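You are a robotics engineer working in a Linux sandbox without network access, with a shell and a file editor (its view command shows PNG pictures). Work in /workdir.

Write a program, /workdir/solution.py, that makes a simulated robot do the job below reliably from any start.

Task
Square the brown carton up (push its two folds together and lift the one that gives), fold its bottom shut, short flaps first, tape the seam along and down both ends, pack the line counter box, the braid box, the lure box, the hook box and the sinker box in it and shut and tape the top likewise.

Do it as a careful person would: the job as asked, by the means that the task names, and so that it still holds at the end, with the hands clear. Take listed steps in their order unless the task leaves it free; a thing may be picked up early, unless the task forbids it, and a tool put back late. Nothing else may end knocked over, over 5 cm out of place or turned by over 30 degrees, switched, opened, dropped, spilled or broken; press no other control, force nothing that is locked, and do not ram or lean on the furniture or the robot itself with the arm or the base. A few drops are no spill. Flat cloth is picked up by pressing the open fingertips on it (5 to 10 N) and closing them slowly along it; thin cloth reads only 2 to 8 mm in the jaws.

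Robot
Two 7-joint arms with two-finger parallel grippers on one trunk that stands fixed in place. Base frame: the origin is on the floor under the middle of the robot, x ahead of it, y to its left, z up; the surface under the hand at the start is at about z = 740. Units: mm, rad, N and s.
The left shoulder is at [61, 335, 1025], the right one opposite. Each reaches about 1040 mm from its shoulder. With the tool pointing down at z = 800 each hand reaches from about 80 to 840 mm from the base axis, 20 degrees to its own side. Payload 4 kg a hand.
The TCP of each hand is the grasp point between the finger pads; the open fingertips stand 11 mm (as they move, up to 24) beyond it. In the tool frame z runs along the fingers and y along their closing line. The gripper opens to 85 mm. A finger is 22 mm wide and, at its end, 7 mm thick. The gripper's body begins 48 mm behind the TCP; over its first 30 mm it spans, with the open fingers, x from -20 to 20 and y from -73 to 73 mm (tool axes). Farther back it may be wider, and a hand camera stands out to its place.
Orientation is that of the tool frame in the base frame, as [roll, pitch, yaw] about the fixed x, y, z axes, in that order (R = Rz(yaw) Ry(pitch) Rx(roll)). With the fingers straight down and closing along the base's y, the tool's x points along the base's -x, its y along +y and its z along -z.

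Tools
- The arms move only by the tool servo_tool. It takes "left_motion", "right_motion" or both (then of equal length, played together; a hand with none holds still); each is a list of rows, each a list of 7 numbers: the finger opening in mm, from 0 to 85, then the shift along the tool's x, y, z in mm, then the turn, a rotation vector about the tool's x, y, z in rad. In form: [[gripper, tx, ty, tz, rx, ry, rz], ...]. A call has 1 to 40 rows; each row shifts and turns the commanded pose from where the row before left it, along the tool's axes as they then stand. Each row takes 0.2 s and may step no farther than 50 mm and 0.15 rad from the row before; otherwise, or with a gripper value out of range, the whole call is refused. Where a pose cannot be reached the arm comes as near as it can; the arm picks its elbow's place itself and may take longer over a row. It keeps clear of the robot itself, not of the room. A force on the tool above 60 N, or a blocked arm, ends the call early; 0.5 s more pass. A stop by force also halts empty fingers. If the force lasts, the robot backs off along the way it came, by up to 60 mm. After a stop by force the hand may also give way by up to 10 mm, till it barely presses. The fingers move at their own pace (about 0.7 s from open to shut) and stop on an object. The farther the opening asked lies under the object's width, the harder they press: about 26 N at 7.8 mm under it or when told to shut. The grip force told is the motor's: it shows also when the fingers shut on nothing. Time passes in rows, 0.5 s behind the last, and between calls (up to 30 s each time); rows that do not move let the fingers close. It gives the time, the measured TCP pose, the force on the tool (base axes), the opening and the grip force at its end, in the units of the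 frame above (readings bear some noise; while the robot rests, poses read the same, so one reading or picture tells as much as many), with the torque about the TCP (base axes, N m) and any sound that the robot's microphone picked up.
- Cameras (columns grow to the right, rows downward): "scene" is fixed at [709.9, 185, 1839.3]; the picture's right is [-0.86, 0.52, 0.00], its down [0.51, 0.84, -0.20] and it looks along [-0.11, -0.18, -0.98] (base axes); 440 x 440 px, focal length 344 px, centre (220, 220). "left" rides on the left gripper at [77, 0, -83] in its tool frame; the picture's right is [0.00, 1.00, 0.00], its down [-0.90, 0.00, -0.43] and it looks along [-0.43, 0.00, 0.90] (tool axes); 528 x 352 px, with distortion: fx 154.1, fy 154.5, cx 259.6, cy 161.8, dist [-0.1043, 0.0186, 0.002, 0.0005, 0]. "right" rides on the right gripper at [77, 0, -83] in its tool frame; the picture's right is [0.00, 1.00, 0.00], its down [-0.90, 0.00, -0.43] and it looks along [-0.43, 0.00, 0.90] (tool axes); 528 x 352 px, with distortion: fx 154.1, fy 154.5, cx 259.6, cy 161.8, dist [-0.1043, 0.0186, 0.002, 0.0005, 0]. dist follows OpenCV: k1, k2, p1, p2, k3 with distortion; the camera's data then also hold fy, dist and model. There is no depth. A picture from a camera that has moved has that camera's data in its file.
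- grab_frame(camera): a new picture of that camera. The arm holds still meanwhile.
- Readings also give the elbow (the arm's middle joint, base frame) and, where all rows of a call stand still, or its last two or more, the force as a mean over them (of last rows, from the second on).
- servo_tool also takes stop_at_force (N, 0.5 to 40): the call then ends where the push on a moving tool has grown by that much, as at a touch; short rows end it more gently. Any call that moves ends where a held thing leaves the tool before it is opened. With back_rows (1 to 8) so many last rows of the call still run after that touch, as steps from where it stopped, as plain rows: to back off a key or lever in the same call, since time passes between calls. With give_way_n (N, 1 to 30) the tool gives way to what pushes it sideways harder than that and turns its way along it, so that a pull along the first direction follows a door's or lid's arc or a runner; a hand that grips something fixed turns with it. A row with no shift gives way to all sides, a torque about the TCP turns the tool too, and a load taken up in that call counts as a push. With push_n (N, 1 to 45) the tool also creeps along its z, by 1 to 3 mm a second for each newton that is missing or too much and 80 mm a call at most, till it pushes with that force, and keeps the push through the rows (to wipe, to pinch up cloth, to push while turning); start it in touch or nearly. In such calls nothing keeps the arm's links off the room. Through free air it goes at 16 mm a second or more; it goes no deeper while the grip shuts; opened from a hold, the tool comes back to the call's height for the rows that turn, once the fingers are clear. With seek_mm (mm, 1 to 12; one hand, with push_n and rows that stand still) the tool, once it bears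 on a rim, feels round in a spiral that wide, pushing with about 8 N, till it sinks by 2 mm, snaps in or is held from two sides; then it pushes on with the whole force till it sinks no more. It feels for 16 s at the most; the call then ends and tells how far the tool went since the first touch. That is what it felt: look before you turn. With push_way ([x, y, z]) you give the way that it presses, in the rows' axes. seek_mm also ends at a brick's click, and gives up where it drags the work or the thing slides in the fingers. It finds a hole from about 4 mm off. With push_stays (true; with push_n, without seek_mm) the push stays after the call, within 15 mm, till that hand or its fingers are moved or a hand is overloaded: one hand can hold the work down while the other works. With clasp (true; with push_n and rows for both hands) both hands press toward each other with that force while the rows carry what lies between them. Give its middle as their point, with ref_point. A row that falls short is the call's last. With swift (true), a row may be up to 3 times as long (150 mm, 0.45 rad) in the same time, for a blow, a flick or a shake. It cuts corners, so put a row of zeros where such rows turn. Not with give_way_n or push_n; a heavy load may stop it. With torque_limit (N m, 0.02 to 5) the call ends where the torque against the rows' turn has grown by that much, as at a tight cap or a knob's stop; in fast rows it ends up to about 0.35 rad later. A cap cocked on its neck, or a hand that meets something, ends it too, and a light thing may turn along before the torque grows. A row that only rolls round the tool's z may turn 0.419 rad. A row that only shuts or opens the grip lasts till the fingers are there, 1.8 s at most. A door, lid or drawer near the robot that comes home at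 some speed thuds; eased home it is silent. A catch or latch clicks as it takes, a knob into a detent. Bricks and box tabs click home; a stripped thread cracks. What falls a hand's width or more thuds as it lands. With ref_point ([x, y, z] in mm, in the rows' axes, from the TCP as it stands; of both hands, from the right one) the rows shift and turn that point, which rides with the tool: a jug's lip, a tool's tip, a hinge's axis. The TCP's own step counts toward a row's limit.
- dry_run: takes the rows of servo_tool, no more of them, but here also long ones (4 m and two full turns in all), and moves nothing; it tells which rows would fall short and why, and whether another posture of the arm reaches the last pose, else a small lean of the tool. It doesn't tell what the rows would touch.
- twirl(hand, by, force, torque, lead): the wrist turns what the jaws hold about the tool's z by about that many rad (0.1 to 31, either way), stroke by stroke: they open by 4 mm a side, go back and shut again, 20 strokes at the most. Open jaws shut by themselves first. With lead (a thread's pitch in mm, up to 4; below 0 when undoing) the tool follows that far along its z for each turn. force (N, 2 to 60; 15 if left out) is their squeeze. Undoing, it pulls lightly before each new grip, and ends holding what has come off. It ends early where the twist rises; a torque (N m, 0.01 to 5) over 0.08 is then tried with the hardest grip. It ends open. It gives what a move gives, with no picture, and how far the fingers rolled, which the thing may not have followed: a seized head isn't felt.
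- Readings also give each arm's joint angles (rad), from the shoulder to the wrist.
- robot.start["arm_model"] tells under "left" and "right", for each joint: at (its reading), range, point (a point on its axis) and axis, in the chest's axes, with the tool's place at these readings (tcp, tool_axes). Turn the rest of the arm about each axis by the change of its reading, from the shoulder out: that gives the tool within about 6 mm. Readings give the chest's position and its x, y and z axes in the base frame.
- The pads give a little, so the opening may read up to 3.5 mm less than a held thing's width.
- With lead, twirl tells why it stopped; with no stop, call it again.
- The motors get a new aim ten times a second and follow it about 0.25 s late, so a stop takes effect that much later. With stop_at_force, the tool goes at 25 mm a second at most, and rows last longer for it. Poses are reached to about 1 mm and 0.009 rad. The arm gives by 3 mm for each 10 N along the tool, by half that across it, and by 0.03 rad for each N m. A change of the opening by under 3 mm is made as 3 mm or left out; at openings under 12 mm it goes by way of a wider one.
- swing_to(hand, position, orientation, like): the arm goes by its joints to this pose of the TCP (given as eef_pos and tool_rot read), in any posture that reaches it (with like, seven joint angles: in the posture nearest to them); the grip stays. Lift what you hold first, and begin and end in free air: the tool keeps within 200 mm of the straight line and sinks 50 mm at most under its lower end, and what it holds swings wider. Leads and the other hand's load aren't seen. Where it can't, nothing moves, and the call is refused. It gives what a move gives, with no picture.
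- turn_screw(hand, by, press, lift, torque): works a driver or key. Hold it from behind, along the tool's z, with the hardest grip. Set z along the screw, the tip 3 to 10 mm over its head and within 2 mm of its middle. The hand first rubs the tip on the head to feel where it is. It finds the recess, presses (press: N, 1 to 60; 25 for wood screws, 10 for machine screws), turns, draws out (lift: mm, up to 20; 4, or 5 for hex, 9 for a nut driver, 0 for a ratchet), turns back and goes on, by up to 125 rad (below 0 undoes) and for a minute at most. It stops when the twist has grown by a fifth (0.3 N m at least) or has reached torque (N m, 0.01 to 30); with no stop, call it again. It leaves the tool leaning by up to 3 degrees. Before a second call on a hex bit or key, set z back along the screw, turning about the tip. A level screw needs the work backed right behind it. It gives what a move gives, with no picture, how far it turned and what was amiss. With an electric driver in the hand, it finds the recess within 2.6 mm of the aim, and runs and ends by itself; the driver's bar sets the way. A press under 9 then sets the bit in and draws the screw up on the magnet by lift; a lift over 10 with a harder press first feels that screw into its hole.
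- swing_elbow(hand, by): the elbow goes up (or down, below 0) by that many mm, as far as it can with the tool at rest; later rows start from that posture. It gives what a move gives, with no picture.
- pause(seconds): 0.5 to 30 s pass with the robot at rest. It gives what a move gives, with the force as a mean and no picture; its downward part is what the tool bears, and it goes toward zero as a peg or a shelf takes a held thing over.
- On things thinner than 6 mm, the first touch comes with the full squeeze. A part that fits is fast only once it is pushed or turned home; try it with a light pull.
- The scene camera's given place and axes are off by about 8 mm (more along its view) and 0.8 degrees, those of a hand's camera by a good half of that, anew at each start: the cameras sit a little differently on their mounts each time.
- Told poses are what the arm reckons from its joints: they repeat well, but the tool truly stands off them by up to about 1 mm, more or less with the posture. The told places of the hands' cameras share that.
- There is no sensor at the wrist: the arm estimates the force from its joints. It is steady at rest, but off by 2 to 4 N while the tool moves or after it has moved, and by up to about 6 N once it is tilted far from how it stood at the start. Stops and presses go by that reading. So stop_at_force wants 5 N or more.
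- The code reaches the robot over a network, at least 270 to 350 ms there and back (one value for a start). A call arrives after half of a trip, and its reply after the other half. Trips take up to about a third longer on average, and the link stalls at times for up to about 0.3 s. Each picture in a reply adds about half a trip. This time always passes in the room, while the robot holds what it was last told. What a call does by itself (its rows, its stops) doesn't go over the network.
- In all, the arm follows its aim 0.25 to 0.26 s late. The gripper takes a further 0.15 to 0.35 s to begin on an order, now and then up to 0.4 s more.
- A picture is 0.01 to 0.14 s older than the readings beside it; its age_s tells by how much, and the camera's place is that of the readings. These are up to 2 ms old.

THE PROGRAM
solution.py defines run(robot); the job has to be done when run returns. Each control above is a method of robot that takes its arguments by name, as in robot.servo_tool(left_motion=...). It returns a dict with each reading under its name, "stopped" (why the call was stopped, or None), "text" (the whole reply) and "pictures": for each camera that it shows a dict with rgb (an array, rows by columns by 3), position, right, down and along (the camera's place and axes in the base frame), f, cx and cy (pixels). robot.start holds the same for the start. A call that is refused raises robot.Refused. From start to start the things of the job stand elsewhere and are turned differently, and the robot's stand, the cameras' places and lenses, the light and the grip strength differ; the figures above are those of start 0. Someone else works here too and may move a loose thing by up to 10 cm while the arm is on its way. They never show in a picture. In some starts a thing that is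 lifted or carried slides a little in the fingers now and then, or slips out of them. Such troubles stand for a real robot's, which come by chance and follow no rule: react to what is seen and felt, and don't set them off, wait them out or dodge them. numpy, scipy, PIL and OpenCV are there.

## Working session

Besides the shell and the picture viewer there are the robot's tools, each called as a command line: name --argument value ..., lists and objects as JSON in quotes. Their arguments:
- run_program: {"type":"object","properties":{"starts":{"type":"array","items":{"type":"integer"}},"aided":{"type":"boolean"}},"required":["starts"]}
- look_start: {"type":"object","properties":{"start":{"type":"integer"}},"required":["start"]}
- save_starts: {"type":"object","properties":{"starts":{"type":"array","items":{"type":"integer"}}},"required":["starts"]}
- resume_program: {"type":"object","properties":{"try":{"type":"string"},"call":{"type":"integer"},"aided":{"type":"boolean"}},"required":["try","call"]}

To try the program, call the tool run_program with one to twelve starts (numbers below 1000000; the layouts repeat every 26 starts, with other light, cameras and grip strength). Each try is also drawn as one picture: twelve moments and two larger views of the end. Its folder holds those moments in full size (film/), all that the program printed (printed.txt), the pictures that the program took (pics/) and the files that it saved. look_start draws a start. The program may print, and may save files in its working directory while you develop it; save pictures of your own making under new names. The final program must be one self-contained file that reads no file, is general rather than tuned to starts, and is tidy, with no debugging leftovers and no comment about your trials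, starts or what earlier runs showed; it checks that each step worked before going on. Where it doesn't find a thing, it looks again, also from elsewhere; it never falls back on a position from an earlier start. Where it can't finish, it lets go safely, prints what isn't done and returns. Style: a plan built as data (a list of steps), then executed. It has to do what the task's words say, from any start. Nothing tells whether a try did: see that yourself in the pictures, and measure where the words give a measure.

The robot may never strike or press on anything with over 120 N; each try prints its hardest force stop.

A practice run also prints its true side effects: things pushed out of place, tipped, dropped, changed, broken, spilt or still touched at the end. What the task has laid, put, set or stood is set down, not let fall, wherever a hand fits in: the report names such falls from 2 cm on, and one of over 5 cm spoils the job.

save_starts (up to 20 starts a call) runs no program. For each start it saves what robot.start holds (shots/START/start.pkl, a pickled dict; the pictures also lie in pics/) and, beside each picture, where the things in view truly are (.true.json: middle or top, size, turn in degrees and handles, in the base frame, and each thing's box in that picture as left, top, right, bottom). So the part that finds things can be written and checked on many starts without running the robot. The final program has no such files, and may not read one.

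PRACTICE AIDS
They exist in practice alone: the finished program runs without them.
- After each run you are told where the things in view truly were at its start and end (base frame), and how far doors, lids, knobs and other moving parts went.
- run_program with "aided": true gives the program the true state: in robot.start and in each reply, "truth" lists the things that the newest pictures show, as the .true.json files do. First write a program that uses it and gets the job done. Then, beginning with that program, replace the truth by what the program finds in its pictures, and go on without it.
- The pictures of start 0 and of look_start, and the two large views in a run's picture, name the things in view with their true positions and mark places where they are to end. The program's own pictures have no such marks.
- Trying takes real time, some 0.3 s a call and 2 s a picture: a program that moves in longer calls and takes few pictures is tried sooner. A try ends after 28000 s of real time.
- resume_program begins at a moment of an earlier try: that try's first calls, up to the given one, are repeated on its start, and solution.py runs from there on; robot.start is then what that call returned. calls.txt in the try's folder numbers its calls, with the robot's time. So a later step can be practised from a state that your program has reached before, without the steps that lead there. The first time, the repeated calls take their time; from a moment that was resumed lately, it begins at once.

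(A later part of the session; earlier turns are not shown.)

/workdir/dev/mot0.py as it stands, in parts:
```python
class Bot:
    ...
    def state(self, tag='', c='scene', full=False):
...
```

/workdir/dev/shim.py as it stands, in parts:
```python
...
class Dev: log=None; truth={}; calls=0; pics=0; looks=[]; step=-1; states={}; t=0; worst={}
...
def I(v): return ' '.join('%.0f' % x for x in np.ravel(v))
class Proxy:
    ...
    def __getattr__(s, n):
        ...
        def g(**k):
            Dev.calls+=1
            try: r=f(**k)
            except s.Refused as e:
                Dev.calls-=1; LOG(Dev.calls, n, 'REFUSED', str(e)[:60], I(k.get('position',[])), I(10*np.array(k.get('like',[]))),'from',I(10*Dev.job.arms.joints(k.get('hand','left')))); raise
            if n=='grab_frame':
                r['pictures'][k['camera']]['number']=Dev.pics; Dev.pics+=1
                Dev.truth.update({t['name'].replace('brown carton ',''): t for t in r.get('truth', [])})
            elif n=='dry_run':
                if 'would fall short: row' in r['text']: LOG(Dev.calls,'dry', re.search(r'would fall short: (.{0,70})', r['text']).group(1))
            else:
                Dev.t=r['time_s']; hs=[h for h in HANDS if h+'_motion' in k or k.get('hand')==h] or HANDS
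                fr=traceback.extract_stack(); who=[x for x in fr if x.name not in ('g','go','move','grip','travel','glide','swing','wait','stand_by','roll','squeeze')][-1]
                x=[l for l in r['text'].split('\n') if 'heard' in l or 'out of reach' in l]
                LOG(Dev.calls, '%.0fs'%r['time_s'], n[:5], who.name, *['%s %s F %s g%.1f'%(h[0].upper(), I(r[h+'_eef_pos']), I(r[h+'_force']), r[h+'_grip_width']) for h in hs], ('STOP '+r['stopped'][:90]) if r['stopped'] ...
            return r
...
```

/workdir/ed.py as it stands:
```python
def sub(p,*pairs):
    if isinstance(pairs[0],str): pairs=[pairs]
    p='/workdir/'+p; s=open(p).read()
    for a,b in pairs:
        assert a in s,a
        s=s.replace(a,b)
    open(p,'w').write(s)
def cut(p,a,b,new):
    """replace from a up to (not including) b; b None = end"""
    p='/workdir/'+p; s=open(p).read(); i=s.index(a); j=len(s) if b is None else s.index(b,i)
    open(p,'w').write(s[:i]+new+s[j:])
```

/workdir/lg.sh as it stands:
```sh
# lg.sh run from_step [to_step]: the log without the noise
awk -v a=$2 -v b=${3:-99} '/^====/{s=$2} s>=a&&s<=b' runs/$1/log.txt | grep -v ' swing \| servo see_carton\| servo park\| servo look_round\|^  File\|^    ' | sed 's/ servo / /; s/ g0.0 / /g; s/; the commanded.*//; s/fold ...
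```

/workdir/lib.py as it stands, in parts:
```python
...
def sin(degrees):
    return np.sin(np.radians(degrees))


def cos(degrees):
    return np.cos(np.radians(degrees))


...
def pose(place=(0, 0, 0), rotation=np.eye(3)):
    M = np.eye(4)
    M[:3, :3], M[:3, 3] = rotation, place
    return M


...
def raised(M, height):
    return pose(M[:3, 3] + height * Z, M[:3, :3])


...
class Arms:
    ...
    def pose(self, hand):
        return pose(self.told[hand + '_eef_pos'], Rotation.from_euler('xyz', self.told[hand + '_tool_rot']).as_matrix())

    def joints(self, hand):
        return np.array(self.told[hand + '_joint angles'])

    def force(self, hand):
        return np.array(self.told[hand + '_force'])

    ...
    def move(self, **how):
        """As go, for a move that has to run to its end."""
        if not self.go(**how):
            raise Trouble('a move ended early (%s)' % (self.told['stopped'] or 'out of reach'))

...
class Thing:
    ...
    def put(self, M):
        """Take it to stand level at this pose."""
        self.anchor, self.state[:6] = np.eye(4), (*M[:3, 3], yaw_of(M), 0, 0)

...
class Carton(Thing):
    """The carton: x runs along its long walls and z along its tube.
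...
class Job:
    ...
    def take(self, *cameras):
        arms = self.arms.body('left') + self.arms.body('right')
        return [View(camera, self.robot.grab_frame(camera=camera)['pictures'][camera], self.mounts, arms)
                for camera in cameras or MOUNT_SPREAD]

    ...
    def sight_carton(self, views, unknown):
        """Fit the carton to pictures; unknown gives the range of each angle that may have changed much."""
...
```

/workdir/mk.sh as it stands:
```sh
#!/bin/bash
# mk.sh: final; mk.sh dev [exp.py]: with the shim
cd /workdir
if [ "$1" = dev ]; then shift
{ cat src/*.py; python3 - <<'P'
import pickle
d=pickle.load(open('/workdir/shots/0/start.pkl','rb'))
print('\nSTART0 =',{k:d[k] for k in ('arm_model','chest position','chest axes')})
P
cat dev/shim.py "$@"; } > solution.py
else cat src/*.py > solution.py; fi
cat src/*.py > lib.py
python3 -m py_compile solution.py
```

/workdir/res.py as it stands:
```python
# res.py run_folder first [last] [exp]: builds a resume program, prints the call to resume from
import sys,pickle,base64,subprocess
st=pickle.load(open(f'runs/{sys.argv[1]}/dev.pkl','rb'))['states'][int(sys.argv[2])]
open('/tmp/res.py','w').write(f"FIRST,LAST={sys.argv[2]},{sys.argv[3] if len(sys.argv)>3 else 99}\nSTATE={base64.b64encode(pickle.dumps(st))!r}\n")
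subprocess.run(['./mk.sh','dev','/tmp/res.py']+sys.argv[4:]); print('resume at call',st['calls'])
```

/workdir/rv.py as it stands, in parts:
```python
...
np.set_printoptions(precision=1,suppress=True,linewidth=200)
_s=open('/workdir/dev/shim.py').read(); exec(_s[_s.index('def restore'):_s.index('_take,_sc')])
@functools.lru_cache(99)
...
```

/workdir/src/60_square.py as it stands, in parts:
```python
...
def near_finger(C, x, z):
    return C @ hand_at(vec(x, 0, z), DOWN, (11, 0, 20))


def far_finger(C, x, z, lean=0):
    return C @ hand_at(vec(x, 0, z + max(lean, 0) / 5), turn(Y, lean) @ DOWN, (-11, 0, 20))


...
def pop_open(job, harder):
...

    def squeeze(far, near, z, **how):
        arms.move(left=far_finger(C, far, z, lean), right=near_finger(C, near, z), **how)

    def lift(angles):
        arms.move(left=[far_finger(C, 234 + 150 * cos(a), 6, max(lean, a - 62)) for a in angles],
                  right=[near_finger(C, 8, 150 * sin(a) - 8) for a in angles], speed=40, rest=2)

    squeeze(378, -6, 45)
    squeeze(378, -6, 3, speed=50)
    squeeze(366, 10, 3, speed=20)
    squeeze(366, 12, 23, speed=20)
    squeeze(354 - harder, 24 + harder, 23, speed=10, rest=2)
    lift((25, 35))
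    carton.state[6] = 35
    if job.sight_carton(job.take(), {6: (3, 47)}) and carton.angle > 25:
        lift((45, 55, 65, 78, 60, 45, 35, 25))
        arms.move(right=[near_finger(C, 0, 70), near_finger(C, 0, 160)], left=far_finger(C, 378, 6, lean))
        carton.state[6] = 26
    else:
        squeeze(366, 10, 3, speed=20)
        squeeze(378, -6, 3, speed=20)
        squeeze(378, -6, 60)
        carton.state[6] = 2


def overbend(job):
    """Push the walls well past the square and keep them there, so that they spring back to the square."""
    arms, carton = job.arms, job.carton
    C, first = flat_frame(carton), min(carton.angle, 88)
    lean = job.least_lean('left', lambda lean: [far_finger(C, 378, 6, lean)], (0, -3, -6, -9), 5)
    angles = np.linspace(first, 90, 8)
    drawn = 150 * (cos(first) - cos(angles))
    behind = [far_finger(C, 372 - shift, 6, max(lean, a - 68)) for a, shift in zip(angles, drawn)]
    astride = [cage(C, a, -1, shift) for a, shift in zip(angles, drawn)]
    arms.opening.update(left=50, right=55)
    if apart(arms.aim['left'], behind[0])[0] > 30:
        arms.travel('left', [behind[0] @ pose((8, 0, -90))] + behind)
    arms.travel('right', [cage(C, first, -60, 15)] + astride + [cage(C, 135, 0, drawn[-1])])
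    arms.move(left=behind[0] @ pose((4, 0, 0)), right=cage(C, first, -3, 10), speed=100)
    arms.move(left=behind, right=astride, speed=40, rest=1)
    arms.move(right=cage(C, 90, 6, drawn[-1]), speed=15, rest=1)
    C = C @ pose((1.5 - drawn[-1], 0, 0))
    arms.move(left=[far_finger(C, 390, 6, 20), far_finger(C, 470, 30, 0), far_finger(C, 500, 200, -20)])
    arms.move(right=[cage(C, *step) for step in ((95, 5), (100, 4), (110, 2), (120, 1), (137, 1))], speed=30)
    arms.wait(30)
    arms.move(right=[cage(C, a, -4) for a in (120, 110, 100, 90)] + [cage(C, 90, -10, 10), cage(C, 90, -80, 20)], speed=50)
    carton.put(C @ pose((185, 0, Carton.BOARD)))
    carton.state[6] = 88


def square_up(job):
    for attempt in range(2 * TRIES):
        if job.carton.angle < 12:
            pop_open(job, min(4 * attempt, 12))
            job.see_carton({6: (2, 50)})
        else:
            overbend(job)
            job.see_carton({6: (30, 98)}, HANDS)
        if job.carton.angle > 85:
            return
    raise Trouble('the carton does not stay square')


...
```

run_program --starts '[1]' --aided true

```text
start 1: the program ran to its end; ended at 286 s after 176 calls; force stops 0; side effects: none; picture: runs/038_start1/film.png
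truly, at the start (base frame, mm): line counter box middle [602.0, -210.0, 760.0], turned -167.0 degrees; brown carton inside top [676.0, 161.0, 818.0], turned -149.0 degrees; braid box middle [501.0, -163.0, 758.0], turned 88.0 degrees; lure box middle [448.0, -89.0, 754.0], turned -140.0 degrees; hook box middle [378.0, -70.0, 752.0], turned -138.0 degrees; sinker box middle [344.0, 2.0, 754.0], turned -31.0 degrees; brown carton back bottom flap middle [525.0, 121.0, 751.0], turned to 0.0 degrees (shut 90.0, open 0.0); brown carton front bottom flap middle [653.0, 199.0, 742.0], turned to 0.0 degrees (shut 90.0, open 0.0); brown carton back wall middle [571.0, 45.0, 751.0], turned to 178.0 degrees (shut 90.0, open 0.0); brown carton left bottom flap middle [685.0, 214.0, 748.0], turned to 0.0 degrees (shut 90.0, open 0.0); brown carton left wall middle [729.0, 141.0, 748.0], turned to 2.0 degrees (shut 90.0, open 0.0); brown carton back top flap middle [617.0, -31.0, 751.0], turned to 0.0 degrees (shut 90.0, open 0.0); brown carton front top flap middle [745.0, 47.0, 742.0], turned to 0.0 degrees (shut 90.0, open 0.0); brown carton left top flap middle [773.0, 68.0, 748.0], turned to 0.0 degrees (shut 90.0, open 0.0)
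truly, at the end (base frame, mm): brown carton middle [637.0, 142.0, 742.0], turned -145.0 degrees; line counter box middle [602.0, -210.0, 760.0], turned -167.0 degrees; brown carton inside top [612.0, 178.0, 818.0], turned -145.0 degrees; braid box middle [501.0, -163.0, 758.0], turned 88.0 degrees; lure box middle [427.0, -101.0, 754.0], turned -145.0 degrees; hook box middle [378.0, -70.0, 752.0], turned -138.0 degrees; sinker box middle [344.0, 2.0, 754.0], turned -31.0 degrees; brown carton back wall middle [515.0, 55.0, 751.0], turned to 177.9 degrees (shut 90.0, open 0.0); brown carton left wall middle [666.0, 162.0, 748.0], turned to 2.1 degrees (shut 90.0, open 0.0); brown carton back bottom flap middle [464.0, 127.0, 751.0], turned to 0.0 degrees (shut 90.0, open 0.0); brown carton back top flap middle [567.0, -17.0, 751.0], turned to -0.5 degrees (shut 90.0, open 0.0); brown carton left top flap middle [715.0, 93.0, 749.0], turned to -0.5 degrees (shut 90.0, open 0.0); brown carton left bottom flap middle [617.0, 232.0, 748.0], turned to 0.0 degrees (shut 90.0, open 0.0); brown carton front top flap middle [689.0, 70.0, 742.0], turned to 0.8 degrees (shut 90.0, open 0.0); brown carton front bottom flap middle [586.0, 214.0, 742.0], turned to 0.2 degrees (shut 90.0, open 0.0); red tape gun middle [1010.0, 75.0, 769.0], turned -36.0 degrees
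truly, parts that move: brown carton back bottom flap turns from 90 (shut) to 0 (open) degrees: 0 at the start, 0 to 0 on the way, 0 at the end; brown carton front bottom flap turns from 90 (shut) to 0 (open) degrees: 0 at the start, 0 to 0.2 on the way, 0.2 at the end; brown carton back wall turns from 90 (shut) to 0 (open) degrees: 178 at the start, 159.1 to 178 on the way, 177.9 at the end; brown carton left bottom flap turns from 90 (shut) to 0 (open) degrees: 0 at the start, 0 to 0 on the way, 0 at the end; brown carton left wall turns from 90 (shut) to 0 (open) degrees: 2 at the start, 2 to 20.9 on the way, 2.1 at the end; brown carton back top flap turns from 90 (shut) to 0 (open) degrees: 0 at the start, -0.5 to 0 on the way, -0.5 at the end; brown carton front top flap turns from 90 (shut) to 0 (open) degrees: 0 at the start, 0 to 1 on the way, 0.8 at the end; brown carton left top flap turns from 90 (shut) to 0 (open) degrees: 0 at the start, -0.6 to 0 on the way, -0.5 at the end
bad carton look 9 step 3
bad carton look 12 step 3
bad carton look 15 step 3
bad carton look 18 step 3
FAILED step 3 Trouble('the carton does not stay square')
```

```bash
cd /workdir && bash lg.sh 038_start1 0 | head -90 | cut -c1-150
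```

```text
==== 0 look round
  mounts [-3.  -5.   8.7  0.6 -0.1 -0.2] [-1.6 -2.6  3.2 -0.4 -0.3  0.5] [-1.2 -1.8  1.   0.2 -0.1  0. ]
  gun [ 1044.8    60.4   322.9]
  flat err [-1.   0.3  0. ] ('li', array([-0.1,  0.2, -0.2])) ('br', array([-0.1, -0.4,  0.1])) ('lu', array([ 0.3,  0.6, -0.4])) ('ho', array([ 0.8, 
==== 1 slide the flat carton to a free place
28 73s slide_flat L 709 135 841 F 1 -1 -1 
30 76s slide_flat R 515 11 841 F 1 -1 4 
  SEE carton #6  0s a0.49  634 84 31 | 2 0 0 0 0 err [-0.9  0.6  0.1] | 0 0 0 0 0 tilt 0 
34 80s slide_flat L 710 134 786 F -0 -0 0 R 515 11 786 F -0 0 2 
35 82s slide_flat L 711 134 777 F -2 0 8 R 515 12 777 F -2 -1 12 
36 86s slide_flat L 682 181 777 F 3 -4 8 R 498 42 777 F 2 -5 12 
37 87s slide_flat L 679 183 851 F -0 -1 -2 R 496 43 852 F -0 1 3 
  SEE carton #7  1s a0.55  609 126 36 | 2 0 0 0 0 err [-0.7  0.3 -0.1] | 0 0 0 0 0 tilt 0 
==== 2 bring the tape gun within reach
==== 3 square the carton up
46 102s pop_open L 774 247 821 F 1 -1 -1 g50.2 
48 105s pop_open R 447 6 850 F -1 0 2 g50.5 
  SEE carton #8  0s a0.54  609 127 36 | 2 0 0 0 0 err [ 0.2  0.5 -0.1] | 0 0 0 0 0 tilt 0 
52 108s pop_open L 773 246 805 F -1 -1 0 g50.2 R 447 6 804 F -1 -0 3 g50.5 
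53 110s pop_open L 772 246 763 F 0 -1 1 g50.2 R 446 6 762 F -1 0 3 g50.5 
54 112s pop_open L 767 244 767 F 8 4 0 g50.2 R 454 12 761 F -9 -6 4 g50.5 
55 114s pop_open L 768 246 786 F 10 5 -0 g50.2 R 456 13 779 F -9 -7 1 g50.5 
56 116s pop_open L 765 248 790 F 21 13 1 g50.2 R 457 14 776 F -22 -15 2 g50.5 
57 119s lift L 759 239 767 F 8 4 -3 g50.2 R 455 12 836 F -6 -4 2 g50.5 
  SEE carton #9  1s a0.49  596 118 37 | 30 0 0 0 0 err [-8.   0.6  0. ] | 11 0 0 0 0 tilt 4 BAD
61 126s pop_open L 768 244 766 F 6 3 1 g50.2 R 455 12 762 F -7 -6 5 g50.5 
62 128s pop_open L 774 247 763 F -1 -2 -1 g50.2 R 446 6 764 F 1 -1 2 g50.5 
63 129s pop_open L 773 247 820 F 1 -1 -2 g50.2 R 447 6 821 F -1 0 0 g50.5 
  SEE carton #10  1s a0.53  612 127 36 | 1 0 0 0 0 err [-0.1  0.4 -0. ] | -1 0 0 0 0 tilt 0 
68 134s pop_open L 777 248 819 F 0 0 -0 g50.2 
70 135s pop_open R 450 7 851 F -0 -0 -0 g50.5 
  SEE carton #11  0s a0.57  612 127 36 | 1 0 0 0 0 err [-0.3  0.5 -0. ] | -1 0 0 0 0 tilt 0 
74 138s pop_open L 776 246 805 F 1 -1 -0 g50.2 R 449 7 805 F -2 -1 2 g50.5 
75 140s pop_open L 776 247 763 F -0 -1 1 g50.2 R 449 7 763 F -0 -0 3 g50.5 
76 142s pop_open L 770 245 766 F 6 4 0 g50.2 R 457 14 761 F -8 -5 3 g50.5 
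77 144s pop_open L 770 245 785 F 7 4 -1 g50.2 R 459 15 780 F -7 -3 -0 g50.5 
78 146s pop_open L 767 248 792 F 25 16 2 g50.2 R 460 16 776 F -23 -15 4 g50.5 
79 149s lift L 762 239 766 F 6 4 -2 g49.8 R 457 13 837 F -5 -4 2 g50.5 
  SEE carton #12  1s a0.49  599 119 37 | 28 0 0 0 0 err [-7.5  0.4  0.6] | 8 0 0 0 0 tilt 4 BAD
83 156s pop_open L 771 244 766 F 7 4 -0 g50.2 R 457 14 762 F -8 -6 5 g50.5 
84 158s pop_open L 777 248 762 F -1 -0 -1 g50.2 R 449 7 764 F -1 -0 3 g50.5 
85 159s pop_open L 776 247 820 F 0 -1 0 g50.2 R 449 7 821 F 0 -2 0 g50.5 
  SEE carton #13  1s a0.54  613 129 36 | 1 0 0 0 0 err [-0.4  0.8  0. ] | -1 0 0 0 0 tilt 0 
90 164s pop_open L 780 250 820 F 0 -1 -0 g50.2 
92 165s pop_open R 450 8 852 F -0 -0 3 g50.5 
  SEE carton #14  0s a0.55  614 129 36 | 1 0 0 0 0 err [-0.3  0.3 -0.1] | -1 0 0 0 0 tilt 0 
96 168s pop_open L 779 248 805 F 1 1 1 g50.2 R 451 9 806 F 1 -0 4 g50.5 
97 170s pop_open L 779 248 762 F 0 -1 -0 g50.2 R 450 9 764 F -2 1 3 g50.5 
98 172s pop_open L 772 246 764 F 8 4 -1 g50.2 R 458 16 762 F -8 -4 3 g50.5 
99 174s pop_open L 773 246 784 F 6 3 -2 g50.2 R 460 17 782 F -7 -4 0 g50.5 
100 177s pop_open L 768 249 792 F 27 17 2 g50.2 R 460 17 778 F -24 -17 4 g50.5 
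101 180s lift L 764 239 766 F 5 2 -2 g50.2 R 459 16 838 F -5 -4 3 g50.5 
  SEE carton #15  1s a0.50  600 120 36 | 30 0 0 0 0 err [-7.5  0.6 -0. ] | 10 0 0 0 0 tilt 4 BAD
105 187s pop_open L 773 245 764 F 6 2 -1 g50.2 R 459 15 763 F -7 -5 2 g50.5 
106 189s pop_open L 779 249 762 F -1 -2 -1 g50.2 R 449 9 765 F 1 -0 2 g50.5 
107 191s pop_open L 779 249 818 F 0 -1 -1 g50.2 R 450 9 822 F 0 1 2 g50.5 
  SEE carton #16  1s a0.55  616 130 36 | 2 0 0 0 0 err [-0.2  0.7  0.1] | -1 0 0 0 0 tilt 0 
112 195s pop_open L 782 250 818 F -0 -0 -1 g50.2 
114 197s pop_open R 452 10 852 F -0 1 3 g50.5 
  SEE carton #17  0s a0.53  616 129 36 | 2 0 0 0 0 err [-0.3  0.3 -0.1] | -1 0 0 0 0 tilt 0 
118 201s pop_open L 782 249 805 F 0 -0 -1 g50.2 R 452 10 807 F 0 -2 4 g50.5 
119 202s pop_open L 782 249 763 F 0 -0 2 g50.2 R 451 10 764 F 1 -0 3 g50.5 
120 204s pop_open L 775 245 764 F 7 4 0 g50.2 R 460 16 763 F -8 -6 2 g50.5 
121 206s pop_open L 775 245 784 F 7 5 -1 g50.2 R 462 18 782 F -7 -4 1 g50.5 
122 210s pop_open L 766 246 792 F 26 18 3 g50.2 R 458 16 779 F -24 -18 5 g50.5 
123 213s lift L 766 239 765 F 6 4 -1 g50.2 R 461 17 839 F -6 -4 4 g50.5 
  SEE carton #18  1s a0.50  602 120 36 | 30 0 0 0 0 err [-8.   0.1  0.5] | 10 0 0 0 0 tilt 4 BAD
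127 220s pop_open L 775 245 765 F 6 3 1 g50.2 R 460 17 764 F -8 -4 4 g50.5 
128 222s pop_open L 782 248 762 F -1 -2 0 g50.2 R 451 10 766 F -2 -0 2 g50.5 
129 223s pop_open L 782 248 819 F 0 0 -1 g50.2 R 451 10 822 F -0 1 1 g50.5 
  SEE carton #19  1s a0.52  617 130 35 | 1 0 0 0 0 err [-0.5  1.2 -0. ] | -1 0 0 0 0 tilt 0 
134 227s pop_open L 785 249 820 F 0 -1 -0 g50.2 
136 228s pop_open R 452 13 853 F -1 -0 2 g50.5 
  SEE carton #20  0s a0.55  617 130 35 | 1 0 0 0 0 err [-0.5  1.1 -0.1] | -1 0 0 0 0 tilt 0 
140 232s pop_open L 784 248 804 F 1 -0 -1 g50.2 R 452 12 807 F -0 -2 3 g50.5 
141 234s pop_open L 784 248 762 F 1 -0 1 g50.2 R 452 12 765 F -1 -1 3 g50.5 
142 235s pop_open L 778 245 764 F 7 3 -0 g50.2 R 461 19 763 F -6 -4 2 g50.5 
143 237s pop_open L 777 245 783 F 7 3 -2 g50.2 R 462 20 783 F -6 -4 1 g50.5 
144 241s pop_open L 769 246 791 F 28 17 3 g50.2 R 459 18 780 F -26 -18 4 g50.5 
145 244s lift L 766 235 765 F 0 -0 -0 g50.2 R 463 20 840 F -1 -1 2 g50.5 
  SEE carton #21  1s a0.56  608 123 35 | 3 0 0 0 0 err [-0.4  0.7  0.1] | -1 0 0 0 0 tilt 0 
149 251s pop_open L 774 242 762 F -1 -2 -0 g50.2 R 464 21 769 F -1 -2 9 g50.9 
150 253s pop_open L 784 248 763 F -1 -2 -1 g50.2 R 454 14 769 F 2 0 6 g50.9 
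151 254s pop_open L 784 248 819 F 0 -1 -1 g50.2 R 451 12 823 F -1 -2 1 g50.5 
  SEE carton #22  1s a0.57  596 114 35 | 1 0 0 0 0 err [ 0.2  0.7  0.1] | -1 0 0 0 0 tilt 0 
156 258s pop_open L 766 233 820 F 0 -2 1 g50.2 
158 259s pop_open R 430 -5 854 F 1 -1 2 g50.5 
  SEE carton #23  0s a0.53  596 113 35 | 1 0 0 0 0 err [-0.2  0.3 -0. ] | -1 0 0 0 0 tilt 0 
162 263s pop_open L 765 232 804 F 0 -1 -0 g50.2 R 430 -5 808 F 1 -2 4 g50.5 
163 264s pop_open L 765 232 762 F 0 -1 1 g50.2 R 430 -5 766 F 0 -1 1 g50.5 
```

```bash
cd /workdir && bash lg.sh 032_start4 3 3 | head -22 | cut -c1-150; python lk.py 038_start1 9:lr 18:r; cat lk.py | head -20
```

```text
==== 3 square the carton up
28 65s pop_open L 743 293 821 F -0 2 1 g50.4 
30 69s pop_open R 456 3 851 F -1 -2 -0 g50.4 
  SEE carton #6  0s a0.60  597 144 45 | 2 0 0 0 0 err [-0.4 -0.3  0.1] | 0 0 0 0 0 tilt 0 
34 72s pop_open L 742 290 806 F 0 1 3 g50.4 R 456 2 806 F -1 0 -1 g50.4 
35 74s pop_open L 742 290 763 F 0 1 3 g50.4 R 456 1 764 F -1 -1 0 g50.1 
36 76s pop_open L 737 288 767 F 7 7 1 g50.4 R 462 8 762 F -8 -9 0 g50.4 
37 78s pop_open L 737 289 785 F 8 9 3 g50.4 R 463 9 780 F -6 -7 -3 g50.4 
38 80s pop_open L 735 290 790 F 17 18 3 g50.4 R 465 11 777 F -17 -18 1 g50.4 
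  SEE carton #7  1s a0.32  595 155 47 | 7 0 0 0 0 err [-0.1  6.4  1.1] | -7 0 0 0 0 tilt 7 BAD
42 92s pop_open L 735 284 766 F 0 0 2 g50.4 R 466 11 816 F -0 -1 -0 g50.4 
43 94s pop_open L 742 290 766 F -0 0 3 g50.4 R 459 5 921 F 0 1 -1 g50.1 
  SEE carton #8  1s a0.61  595 141 45 | 24 0 0 0 0 err [-0.8 -0.1  0.2] | -0 0 0 0 0 tilt 0 
48 100s overbend R 460 4 875 F -4 -3 -2 g55.2 
49 102s overbend L 738 285 766 F -0 2 3 g50.4 R 482 27 818 F 0 -1 -0 g55.2 
50 108s overbend L 643 190 765 F 2 4 1 g50.4 R 483 28 907 F -1 -3 -0 g56.3 
51 109s overbend R 483 28 902 F -1 -3 3 g56.3 
52 112s overbend L 723 272 963 F 0 1 1 g50.4 
53 115s overbend R 507 52 899 F -2 -1 1 g54.3 STOP stopped in row 8 (right hand): the held thing left the tool
54 119s overbend R 545 90 859 F -2 -4 4 g54.3 
55 150s pause overbend L 724 271 963 F 1 1 2 g50.4 R 545 91 859 F -1 -4 4 g54.9 
56 155s overbend R 470 14 985 F 1 -1 -2 g54.3 
# lk.py run look[:cam]... : sheet of the pictures of looks
import sys,pickle,glob,cv2,numpy as np
run=sys.argv[1]; D=pickle.load(open(f'runs/{run}/dev.pkl','rb')); P=sorted(glob.glob(f'runs/{run}/pics/*.png'))
n=max(v[1] for l in D['looks'] for v in l['views'])+1; P=P[-n:]
ims=[]
for a in sys.argv[2:]:
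    k,_,c=a.partition(':')
    for cam,i,_ in D['looks'][int(k)]['views']:
        if not c or cam[0] in c:
            assert cam in P[i],(cam,P[i]); im=cv2.imread(P[i])
            if cam=='scene': im=cv2.resize(im[90:330,40:400],(528,352),interpolation=cv2.INTER_CUBIC)
            cv2.putText(im,f'{k}{cam[0]}',(4,16),0,0.6,(0,255,255),2); ims.append(im)
cols=2 if len(ims) in (2,4) else min(3,len(ims)); ims+=[ims[0]*0]*(-len(ims)%cols)
cv2.imwrite('v.png',np.vstack([np.hstack(ims[i:i+cols]) for i in range(0,len(ims),cols)]))
```

View /workdir/v.png

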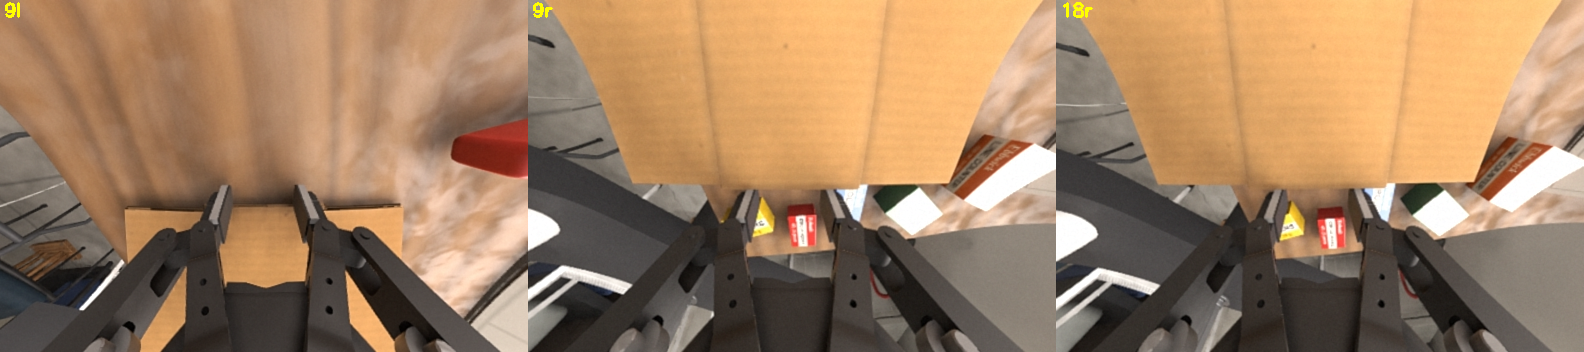

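```bash
cd /workdir && cat > /tmp/e4.py <<'EOF'
from ed import sub,cut
S='src/60_square.py'
cut(S,'''    def lift(angles):''','def overbend','''    squeeze(378, -6, 45)
    squeeze(378, -6, 3, speed=50)
    squeeze(366, 10, 3, speed=20)
    squeeze(366, 12, 23, speed=20)
    squeeze(354 - harder, 24 + harder, 23, speed=10, rest=2)
    arms.move(left=far_finger(C, 354 - harder, 6, lean), right=near_finger(C, 24, 78), speed=30, rest=3)
    push = (arms.force('left') - arms.force('right')) @ C[:3, 0] / 2
    carton.put(C @ pose((175, 0, Carton.BOARD)))
    carton.state[6] = 35
    if push > 19:
        squeeze(366, 10, 3, speed=20)
        squeeze(378, -6, 3, speed=20)
    elif job.sight_carton(job.take(), {6: (3, 47)}) and carton.angle > 20:
        angles = (45, 55, 65, 78, 60, 45, 35)
        arms.move(left=[far_finger(C, 244 + 150 * cos(a), 6, max(lean, a - 62)) for a in angles],
                  right=[near_finger(C, 24, 150 * sin(a) - 8) for a in angles], speed=40, rest=2)
        arms.move(left=far_finger(C, 392, 6, lean), right=near_finger(C, 8, 60), speed=40)
    arms.move(left=raised(arms.aim['left'], 55), right=near_finger(C, -6, 160))
    carton.put(C @ pose((190, 0, Carton.BOARD)))


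''')
sub(S,"min(4 * attempt, 12)","min(2 * attempt, 6)")
EOF
PYTHONPATH=. python /tmp/e4.py; sed -n '/^def overbend/,/^def square_up/p' src/60_square.py | head -14 >/dev/null; python res.py 038_start1 3
```

```text
resume at call 44
```

```bash
cd /workdir && sed -i 's/far_finger(C, 392, 6, lean)/far_finger(C, 381, 6, lean)/' src/60_square.py && python res.py 038_start1 3
```

```text
resume at call 44
```

resume_program --try "038_start1" --call 44 --aided true

```text
start 1: the program ran to its end; ended at 436 s after 127 calls; force stops 0; side effects: pc carton back bottom is still touched; pc gun is still touched; pc carton front bottom is still touched; picture: runs/039_start1/film.png
truly, at the start (base frame, mm): line counter box middle [602.0, -210.0, 760.0], turned -167.0 degrees; brown carton inside top [676.0, 161.0, 818.0], turned -149.0 degrees; braid box middle [501.0, -163.0, 758.0], turned 88.0 degrees; lure box middle [448.0, -89.0, 754.0], turned -140.0 degrees; hook box middle [378.0, -70.0, 752.0], turned -138.0 degrees; sinker box middle [344.0, 2.0, 754.0], turned -31.0 degrees; brown carton back bottom flap middle [525.0, 121.0, 751.0], turned to 0.0 degrees (shut 90.0, open 0.0); brown carton front bottom flap middle [653.0, 199.0, 742.0], turned to 0.0 degrees (shut 90.0, open 0.0); brown carton back wall middle [571.0, 45.0, 751.0], turned to 178.0 degrees (shut 90.0, open 0.0); brown carton left bottom flap middle [685.0, 214.0, 748.0], turned to 0.0 degrees (shut 90.0, open 0.0); brown carton left wall middle [729.0, 141.0, 748.0], turned to 2.0 degrees (shut 90.0, open 0.0); brown carton back top flap middle [617.0, -31.0, 751.0], turned to 0.0 degrees (shut 90.0, open 0.0); brown carton front top flap middle [745.0,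 47.0, 742.0], turned to 0.0 degrees (shut 90.0, open 0.0); brown carton left top flap middle [773.0, 68.0, 748.0], turned to 0.0 degrees (shut 90.0, open 0.0)
truly, at the end (base frame, mm): line counter box middle [602.0, -210.0, 760.0], turned -167.0 degrees; brown carton inside top [615.0, 71.0, 911.0], turned -80.0 degrees; braid box middle [501.0, -163.0, 758.0], turned 88.0 degrees; lure box middle [448.0, -89.0, 754.0], turned -140.0 degrees; hook box middle [378.0, -70.0, 752.0], turned -138.0 degrees; sinker box middle [344.0, 2.0, 754.0], turned -31.0 degrees; brown carton left bottom flap middle [602.0, 140.0, 914.0], turned to 89.4 degrees (shut 90.0, open 0.0); brown carton back bottom flap middle [655.0, 71.0, 925.0], turned to 77.7 degrees (shut 90.0, open 0.0); brown carton front bottom flap middle [576.0, 64.0, 926.0], turned to 76.8 degrees (shut 90.0, open 0.0); red tape gun middle [926.0, 247.0, 1378.0], turned -18.0 degrees; brown carton left wall middle [597.0, 178.0, 866.0], turned to 87.4 degrees (shut 90.0, open 0.0); brown carton back wall middle [692.0, 77.0, 866.0], turned to 92.6 degrees (shut 90.0, open 0.0); brown carton right bottom flap middle [629.0, -5.0, 914.0], turned to 89.4 degrees (shut 90.0, open 0.0); brown carton right wall middle [634.0, -43.0, 866.0], turned to 87.4 degrees (shut 90.0, open 0.0); brown carton back top flap middle [691.0, 77.0, 778.0], turned to 1.6 degrees (shut 90.0, open 0.0)
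truly, parts that move: brown carton back bottom flap turns from 90 (shut) to 0 (open) degrees: 0 at the start, -2.5 to 90 on the way, 77.7 at the end; brown carton front bottom flap turns from 90 (shut) to 0 (open) degrees: 0 at the start, 0 to 90.3 on the way, 76.8 at the end; brown carton back wall turns from 90 (shut) to 0 (open) degrees: 178 at the start, 45 to 178 on the way, 92.6 at the end; brown carton left bottom flap turns from 90 (shut) to 0 (open) degrees: 0 at the start, 0 to 134.5 on the way, 89.4 at the end; brown carton left wall turns from 90 (shut) to 0 (open) degrees: 2 at the start, 2 to 135 on the way, 87.4 at the end; brown carton back top flap turns from 90 (shut) to 0 (open) degrees: 0 at the start, -0.2 to 3.5 on the way, 1.6 at the end; brown carton front top flap turns from 90 (shut) to 0 (open) degrees: 0 at the start, 0 to 5.1 on the way, 1.5 at the end; brown carton left top flap turns from 90 (shut) to 0 (open) degrees: 0 at the start, 0 to 0 on the way, 0 at the end
bad carton look 5 step 4
FAILED step 7 Trouble('the left arm finds no way to [ 641. -121. 1097.]')
```

```bash
cd /workdir
bash lg.sh 039_start1 3 4 | cut -c1-140 | head -42; awk '/==== 7/,0' runs/039_start1/log.txt | grep -v '^  File\|^    ' | cut -c1-150
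```

```text
==== 3 square the carton up
46 102s pop_open L 773 247 820 F 0 -1 -0 g50.2 
48 105s pop_open R 447 6 849 F 1 -0 2 g50.5 
  SEE carton #0  0s a0.53  609 126 37 | 2 0 0 0 0 err [-0.2  0.5  0. ] | 0 0 0 0 0 tilt 0 
52 108s pop_open L 772 246 805 F 0 -1 1 g50.2 R 448 5 804 F -1 -0 3 g50.5 
53 110s pop_open L 772 246 763 F -0 -1 1 g50.2 R 448 6 763 F -2 -1 2 g50.5 
54 112s pop_open L 766 245 766 F 8 4 -1 g50.2 R 454 11 761 F -10 -7 3 g50.5 
55 114s pop_open L 766 246 785 F 8 5 -0 g50.2 R 455 12 779 F -8 -6 1 g50.5 
56 116s pop_open L 764 248 790 F 21 12 1 g50.2 R 457 14 776 F -21 -16 2 g50.5 
57 120s pop_open L 760 243 769 F 13 8 -0 g50.2 R 465 20 837 F -12 -8 6 g50.9 
  SEE carton #1  1s a0.46  605 126 37 | 32 0 0 0 0 err [ 1.3  0.4 -0.1] | -2 0 0 0 0 tilt 2 
61 128s pop_open L 763 240 766 F -0 -1 -1 g50.2 R 471 23 837 F 0 -2 3 g50.5 
62 130s pop_open L 774 249 766 F 0 -1 -0 g50.2 R 458 14 819 F 2 0 3 g50.5 
63 132s pop_open L 774 250 820 F 0 -1 -2 g50.2 R 448 6 920 F 1 -1 1 g50.5 
  SEE carton #2  1s a0.57  606 124 37 | 25 0 0 0 0 err [ 0.4  0.4  0. ] | -0 0 0 0 0 tilt 0 
68 136s overbend L 771 246 856 F 1 -1 0 g50.2 
70 140s overbend R 452 9 877 F 1 -0 2 g55.5 
71 142s overbend L 768 245 765 F 1 -1 0 g50.2 R 477 28 819 F 0 1 2 g55.5 
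72 147s overbend L 661 165 765 F 3 0 0 g50.2 R 478 29 906 F -1 -0 3 g56.6 
73 149s overbend R 479 30 902 F -0 -0 9 g57.4 
74 152s overbend L 753 234 962 F -0 -1 -1 g50.2 
75 155s overbend R 508 51 898 F -0 -1 4 g55.1 STOP stopped in row 8 (right hand): the held thing left the tool
76 159s overbend R 548 82 859 F -2 -2 9 g55.1 
77 190s pause overbend L 753 234 962 F -0 -1 -1 g50.2 R 548 82 859 F -1 -1 8 g55.1 
78 196s overbend R 463 18 985 F -1 -1 1 g54.7 
  SEE carton #3  2s a0.50  502 48 36 | 92 0 0 0 0 err [ 0.9  0.1 -0.1] | -1 0 0 0 0 tilt 0 
==== 4 stand the carton bottom up
  SEE carton #4  0s a0.54  501 48 36 | 93 0 0 0 0 err [-0.2  0.8 -0.2] | -0 0 0 0 0 tilt 0 
91 219s stand_up L 504 178 896 F 6 1 2 g50.2 
92 221s stand_up L 504 178 896 F 6 2 2 g3.4 
93 228s stand_up L 717 67 992 F 0 -0 0 g3.4 
94 230s stand_up L 717 67 971 F 2 -1 2 g3.4 
95 233s let_go L 717 67 971 F 2 -1 2 g39.9 
96 234s stand_up L 714 97 1023 F 2 0 -0 g39.9 
  SEE carton #5  0s a0.50  640 65 95 | 88 -1 0 5 -2 err [-5.5  0.4  0.2] | 3 -1 0 5 -2 tilt 0 BAD
==== 7 tape the bottom
146 390s servo see_carton L 505 365 1083 F 2 -0 -0 g0.0 
  SEE carton #13  0s a0.65  633 68 99 | 88 88 53 87 51 err [-0.9  0.4 -0.2] | 0 -0 -0 -2 -2 tilt 0 
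151 395s servo hold_flaps R 645 111 1008 F 1 -0 2 g0.0 
152 399s servo hold_flaps R 620 106 935 F 0 0 11 g0.0 
  SEE carton #14  0s a0.53  615 65 100 | 86 89 85 87 87 err [-1.8 -0.9  0.1] | -1 -1 1 -2 -3 tilt 0 
156 407s swing take_gun L 810 561 825 F 0 0 -1 g0.0 
157 412s swing take_gun L 882 146 842 F 2 1 1 g0.0 
  SEE tape gun #15  0s a61 38 [ 1045.     60.7   322.4] 
161 416s servo take_gun L 917 121 808 F 2 0 1 g60.8 
162 418s servo take_gun L 951 95 774 F 2 0 0 g60.8 
163 420s servo take_gun L 951 95 775 F 2 -0 3 g22.4 
  SEE held #16 tape gun [ 0.3 -4.1  2.2 -2.1 -0.1 -0.4] 78 19 None
165 424s servo take_gun L 911 114 805 F 2 -1 -3 g22.4 STOP stopped in row 12 (left hand): the arm was blocked; the commanded pose is now the measured
166 426s servo take_gun L 934 111 952 F 2 1 -4 g22.0 
167 429s swing run_tape L 916 179 926 F 2 -2 -7 g22.0 STOP stopped (left hand): the arm was blocked; the commanded pose is now the measured one
168 432s swing run_tape L 871 247 1219 F 2 1 -4 g22.0 
168 swing_to REFUSED it found no way there; nothing moved 864 18 1294 5 7 1 10 13 3 0 from 3 7 9 11 14 -10 -20
170 436s servo run_tape L 870 247 1351 F 4 2 -5 g22.0 
Traceback (most recent call last):
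<run_path>.Trouble: the left arm finds no way to [ 641. -121. 1097.]
```

```bash
cd /workdir && ls runs/039_start1 runs/039_start1/film; tail -12 runs/039_start1/calls.txt | cut -c1-260; python lk.py 039_start1 14 15:l 16
```

```text
runs/039_start1:
calls.txt
dev.pkl
film
film.png
log.txt
pics
printed.txt
solution.py

runs/039_start1/film:
00_0s.png
01_28s.png
02_76s.png
03_95s.png
04_119s.png
05_140s.png
06_200s.png
07_240s.png
08_287s.png
09_315s.png
10_391s.png
11_436s.png
159 413.2 s grab_frame
160 413.7 s grab_frame
161 415.5 s servo_tool
162 417.5 s servo_tool
163 419.9 s servo_tool
164 420.2 s grab_frame
165 423.9 s servo_tool
166 426.4 s servo_tool
167 428.9 s swing_to
168 432.3 s swing_to
169 433.6 s dry_run
170 435.7 s servo_tool
```

View /workdir/v.png

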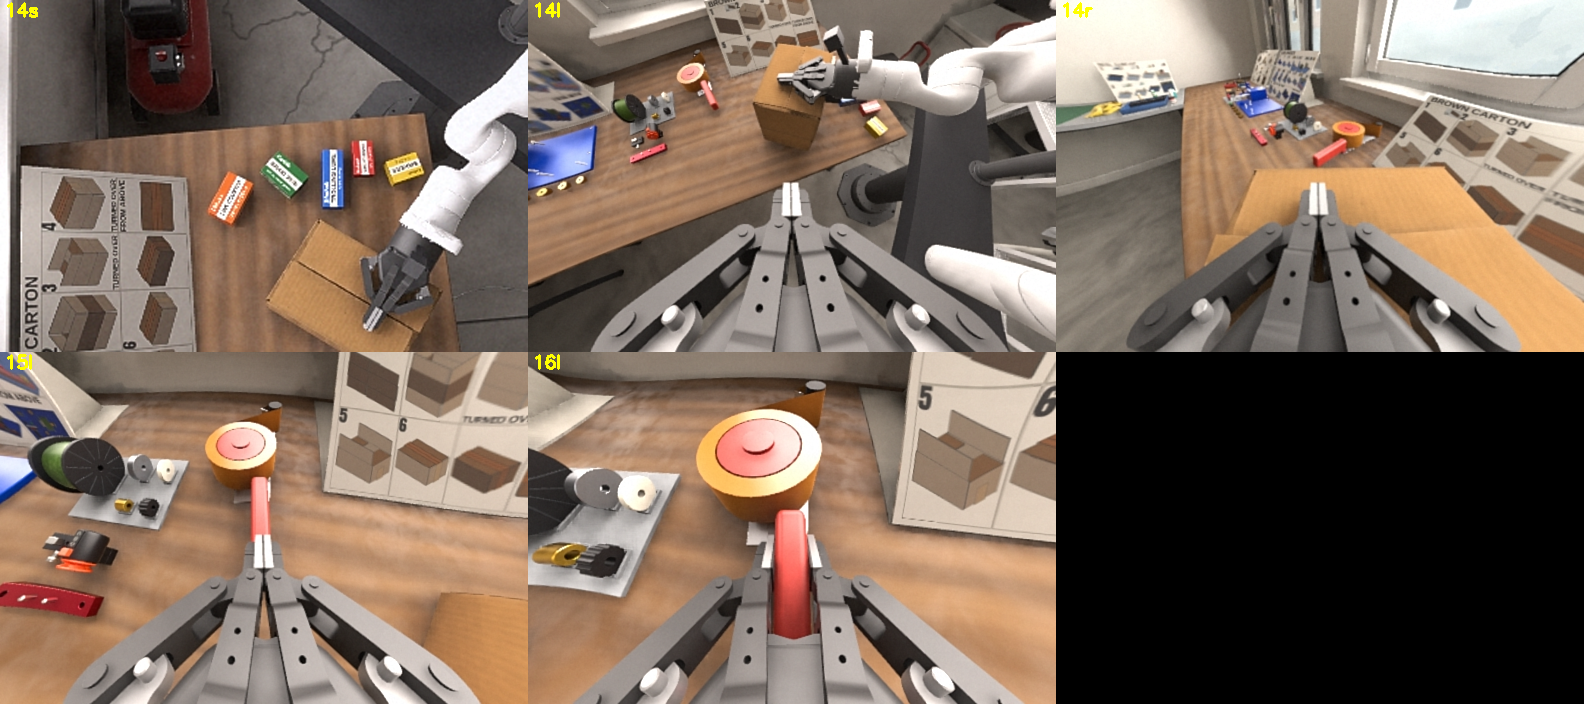

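View /workdir/runs/039_start1/film/11_436s.png

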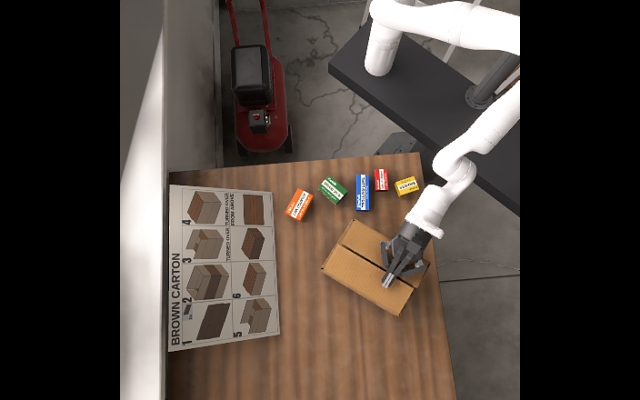

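```bash
cd /workdir && python - <<'EOF'
from ed import sub
sub('dev/shim.py',"""'%s %s F %s g%.1f'%(h[0].upper(), I(r[h+'_eef_pos']), I(r[h+'_force']), r[h+'_grip_width']) for h in hs]""","""'%s %s F %s g%.1f'%(h[0].upper(), I(r[h+'_eef_pos']), I(r[h+'_force']), r[h+'_grip_width'])+(' q[%s]'%I(100*np.array(r[h+'_joint angles']))) for h in hs]""")
sub('dev/shim.py',"('STOP '+r['stopped'][:90])","('STOP %d '%len(k.get(hs[0]+'_motion',[]))+r['stopped'][:60])")
sub('dev/shim.py',"I(10*np.array(k.get('like',[]))),'from',I(10*Dev.job.arms.joints(k.get('hand','left'))))","I(100*np.array(k.get('like',[]))))")
sub('lg.sh',"| cut -c1-","| ( [ -n \"$Q\" ] && cat || sed 's/ q\\[[^]]*\\]//g' ) | cut -c1-")
EOF
python res.py 039_start1 7 7
```

```text
resume at call 144
```

resume_program --try "039_start1" --call 144

```text
start 1: the program ran to its end; ended at 433 s after 31 calls; force stops 0; side effects: pc carton back bottom is still touched; pc carton front bottom is still touched; pc gun is still touched; picture: runs/040_start1/film.png
truly, at the start (base frame, mm): line counter box middle [602.0, -210.0, 760.0], turned -167.0 degrees; brown carton inside top [676.0, 161.0, 818.0], turned -149.0 degrees; braid box middle [501.0, -163.0, 758.0], turned 88.0 degrees; lure box middle [448.0, -89.0, 754.0], turned -140.0 degrees; hook box middle [378.0, -70.0, 752.0], turned -138.0 degrees; sinker box middle [344.0, 2.0, 754.0], turned -31.0 degrees; brown carton back bottom flap middle [525.0, 121.0, 751.0], turned to 0.0 degrees (shut 90.0, open 0.0); brown carton front bottom flap middle [653.0, 199.0, 742.0], turned to 0.0 degrees (shut 90.0, open 0.0); brown carton back wall middle [571.0, 45.0, 751.0], turned to 178.0 degrees (shut 90.0, open 0.0); brown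 carton left bottom flap middle [685.0, 214.0, 748.0], turned to 0.0 degrees (shut 90.0, open 0.0); brown carton left wall middle [729.0, 141.0, 748.0], turned to 2.0 degrees (shut 90.0, open 0.0); brown carton back top flap middle [617.0, -31.0, 751.0], turned to 0.0 degrees (shut 90.0, open 0.0); brown carton front top flap middle [745.0, 47.0, 742.0], turned to 0.0 degrees (shut 90.0, open 0.0); brown carton left top flap middle [773.0, 68.0, 748.0], turned to 0.0 degrees (shut 90.0, open 0.0)
truly, at the end (base frame, mm): line counter box middle [602.0, -210.0, 760.0], turned -167.0 degrees; brown carton inside top [607.0, 68.0, 911.0], turned -81.0 degrees; braid box middle [501.0, -163.0, 758.0], turned 88.0 degrees; lure box middle [448.0, -89.0, 754.0], turned -140.0 degrees; hook box middle [378.0, -70.0, 752.0], turned -138.0 degrees; sinker box middle [344.0, 2.0, 754.0], turned -31.0 degrees; brown carton back bottom flap middle [648.0, 68.0, 928.0], turned to 73.6 degrees (shut 90.0, open 0.0); brown carton left bottom flap middle [595.0, 138.0, 914.0], turned to 89.3 degrees (shut 90.0, open 0.0); brown carton front bottom flap middle [568.0, 62.0, 928.0], turned to 74.2 degrees (shut 90.0, open 0.0); red tape gun middle [878.0, 262.0, 1367.0], turned -20.0 degrees; brown carton back wall middle [684.0, 74.0, 866.0], turned to 92.6 degrees (shut 90.0, open 0.0); brown carton right bottom flap middle [621.0, -7.0, 914.0], turned to 89.3 degrees (shut 90.0, open 0.0); brown carton back top flap middle [683.0, 74.0, 778.0], turned to 1.2 degrees (shut 90.0, open 0.0); brown carton right top flap middle [625.0, -45.0, 782.0], turned to -0.0 degrees (shut 90.0, open 0.0)
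truly, parts that move: brown carton back bottom flap turns from 90 (shut) to 0 (open) degrees: 0 at the start, -2.5 to 89.5 on the way, 73.6 at the end; brown carton front bottom flap turns from 90 (shut) to 0 (open) degrees: 0 at the start, 0 to 90.3 on the way, 74.2 at the end; brown carton back wall turns from 90 (shut) to 0 (open) degrees: 178 at the start, 45 to 178 on the way, 92.6 at the end; brown carton left bottom flap turns from 90 (shut) to 0 (open) degrees: 0 at the start, 0 to 134.5 on the way, 89.3 at the end; brown carton left wall turns from 90 (shut) to 0 (open) degrees: 2 at the start, 2 to 135 on the way, 87.4 at the end; brown carton back top flap turns from 90 (shut) to 0 (open) degrees: 0 at the start, -0.8 to 3.5 on the way, 1.2 at the end; brown carton front top flap turns from 90 (shut) to 0 (open) degrees: 0 at the start, 0 to 5.1 on the way, 1.5 at the end; brown carton left top flap turns from 90 (shut) to 0 (open) degrees: 0 at the start, 0 to 0 on the way, 0 at the end
FAILED step 7 Trouble('the left arm finds no way to [ 634. -121. 1097.]')
```

```bash
cd /workdir && grep -v '^  File\|^    ' runs/040_start1/log.txt | cut -c1-190 | sed 's/ servo//'
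```

```text
==== 7 tape the bottom
146 386s see_carton L 504 365 1084 F 3 -1 1 g0.0 q[-136 71 -138 161 -5 111 131] 
  SEE carton #0  1s a0.65  633 68 99 | 88 88 53 87 51
151 391s hold_flaps R 646 110 1008 F 2 -1 1 g0.0 q[157 106 115 172 -66 -21 -39] 
152 395s hold_flaps R 621 106 945 F 1 -1 23 g0.0 q[159 113 106 180 -70 -31 -45] 
  SEE carton #1  1s a0.58  608 65 99 | 87 89 78 85 77
156 403s swing take_gun L 809 562 824 F -0 -0 0 g0.0 q[-45 98 -20 137 39 6 5] 
157 408s swing take_gun L 882 146 842 F 2 0 1 g0.0 q[42 123 87 113 120 -94 -150] 
  SEE tape gun #2  0s a60 34 [ 1044.8    60.8   322.2] 
161 411s take_gun L 916 122 809 F 3 0 1 g60.8 q[37 134 86 89 124 -88 -163] 
162 413s take_gun L 952 95 774 F 1 0 1 g60.8 q[31 148 88 58 131 -80 -185] 
163 415s take_gun L 951 95 775 F 3 -0 2 g22.0 q[32 148 88 58 131 -80 -185] 
  SEE held #3 tape gun [-0.4 -4.2  1.3 -2.2 -0.1 -0.5] 75 9 None
165 419s take_gun L 913 115 817 F 1 -0 -3 g22.0 q[36 135 95 71 146 -97 -198] STOP 12 stopped in row 12 (left hand): the arm was blocked; the comm
166 421s take_gun L 932 112 943 F 3 1 -5 g22.0 q[37 121 98 74 141 -98 -194] 
167 424s swing run_tape L 885 214 1227 F 5 -0 -9 g22.0 q[36 76 93 103 143 -96 -193] 
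167 swing_to REFUSED it found no way there; nothing moved 874 19 1269 51 67 11 101 130 25 -5
167 swing_to REFUSED it found no way there; nothing moved 899 -15 1309 53 78 6 78 132 34 3
168 427s swing run_tape L 821 265 1346 F 3 1 -4 g22.0 q[35 52 91 116 144 -95 -194] 
168 swing_to REFUSED it found no way there; nothing moved 831 31 1357 53 54 6 104 132 34 3
168 swing_to REFUSED it found no way there; nothing moved 883 8 1291 50 70 7 94 132 26 -5
168 swing_to REFUSED it found no way there; nothing moved 868 5 1372 53 67 5 84 133 35 3
168 swing_to REFUSED it found no way there; nothing moved 883 8 1291 50 70 7 94 132 26 -5
168 swing_to REFUSED it found no way there; nothing moved 868 5 1372 53 67 5 84 133 35 3
Traceback (most recent call last):
<run_path>.Trouble: the left arm finds no way to [ 634. -121. 1097.]
```

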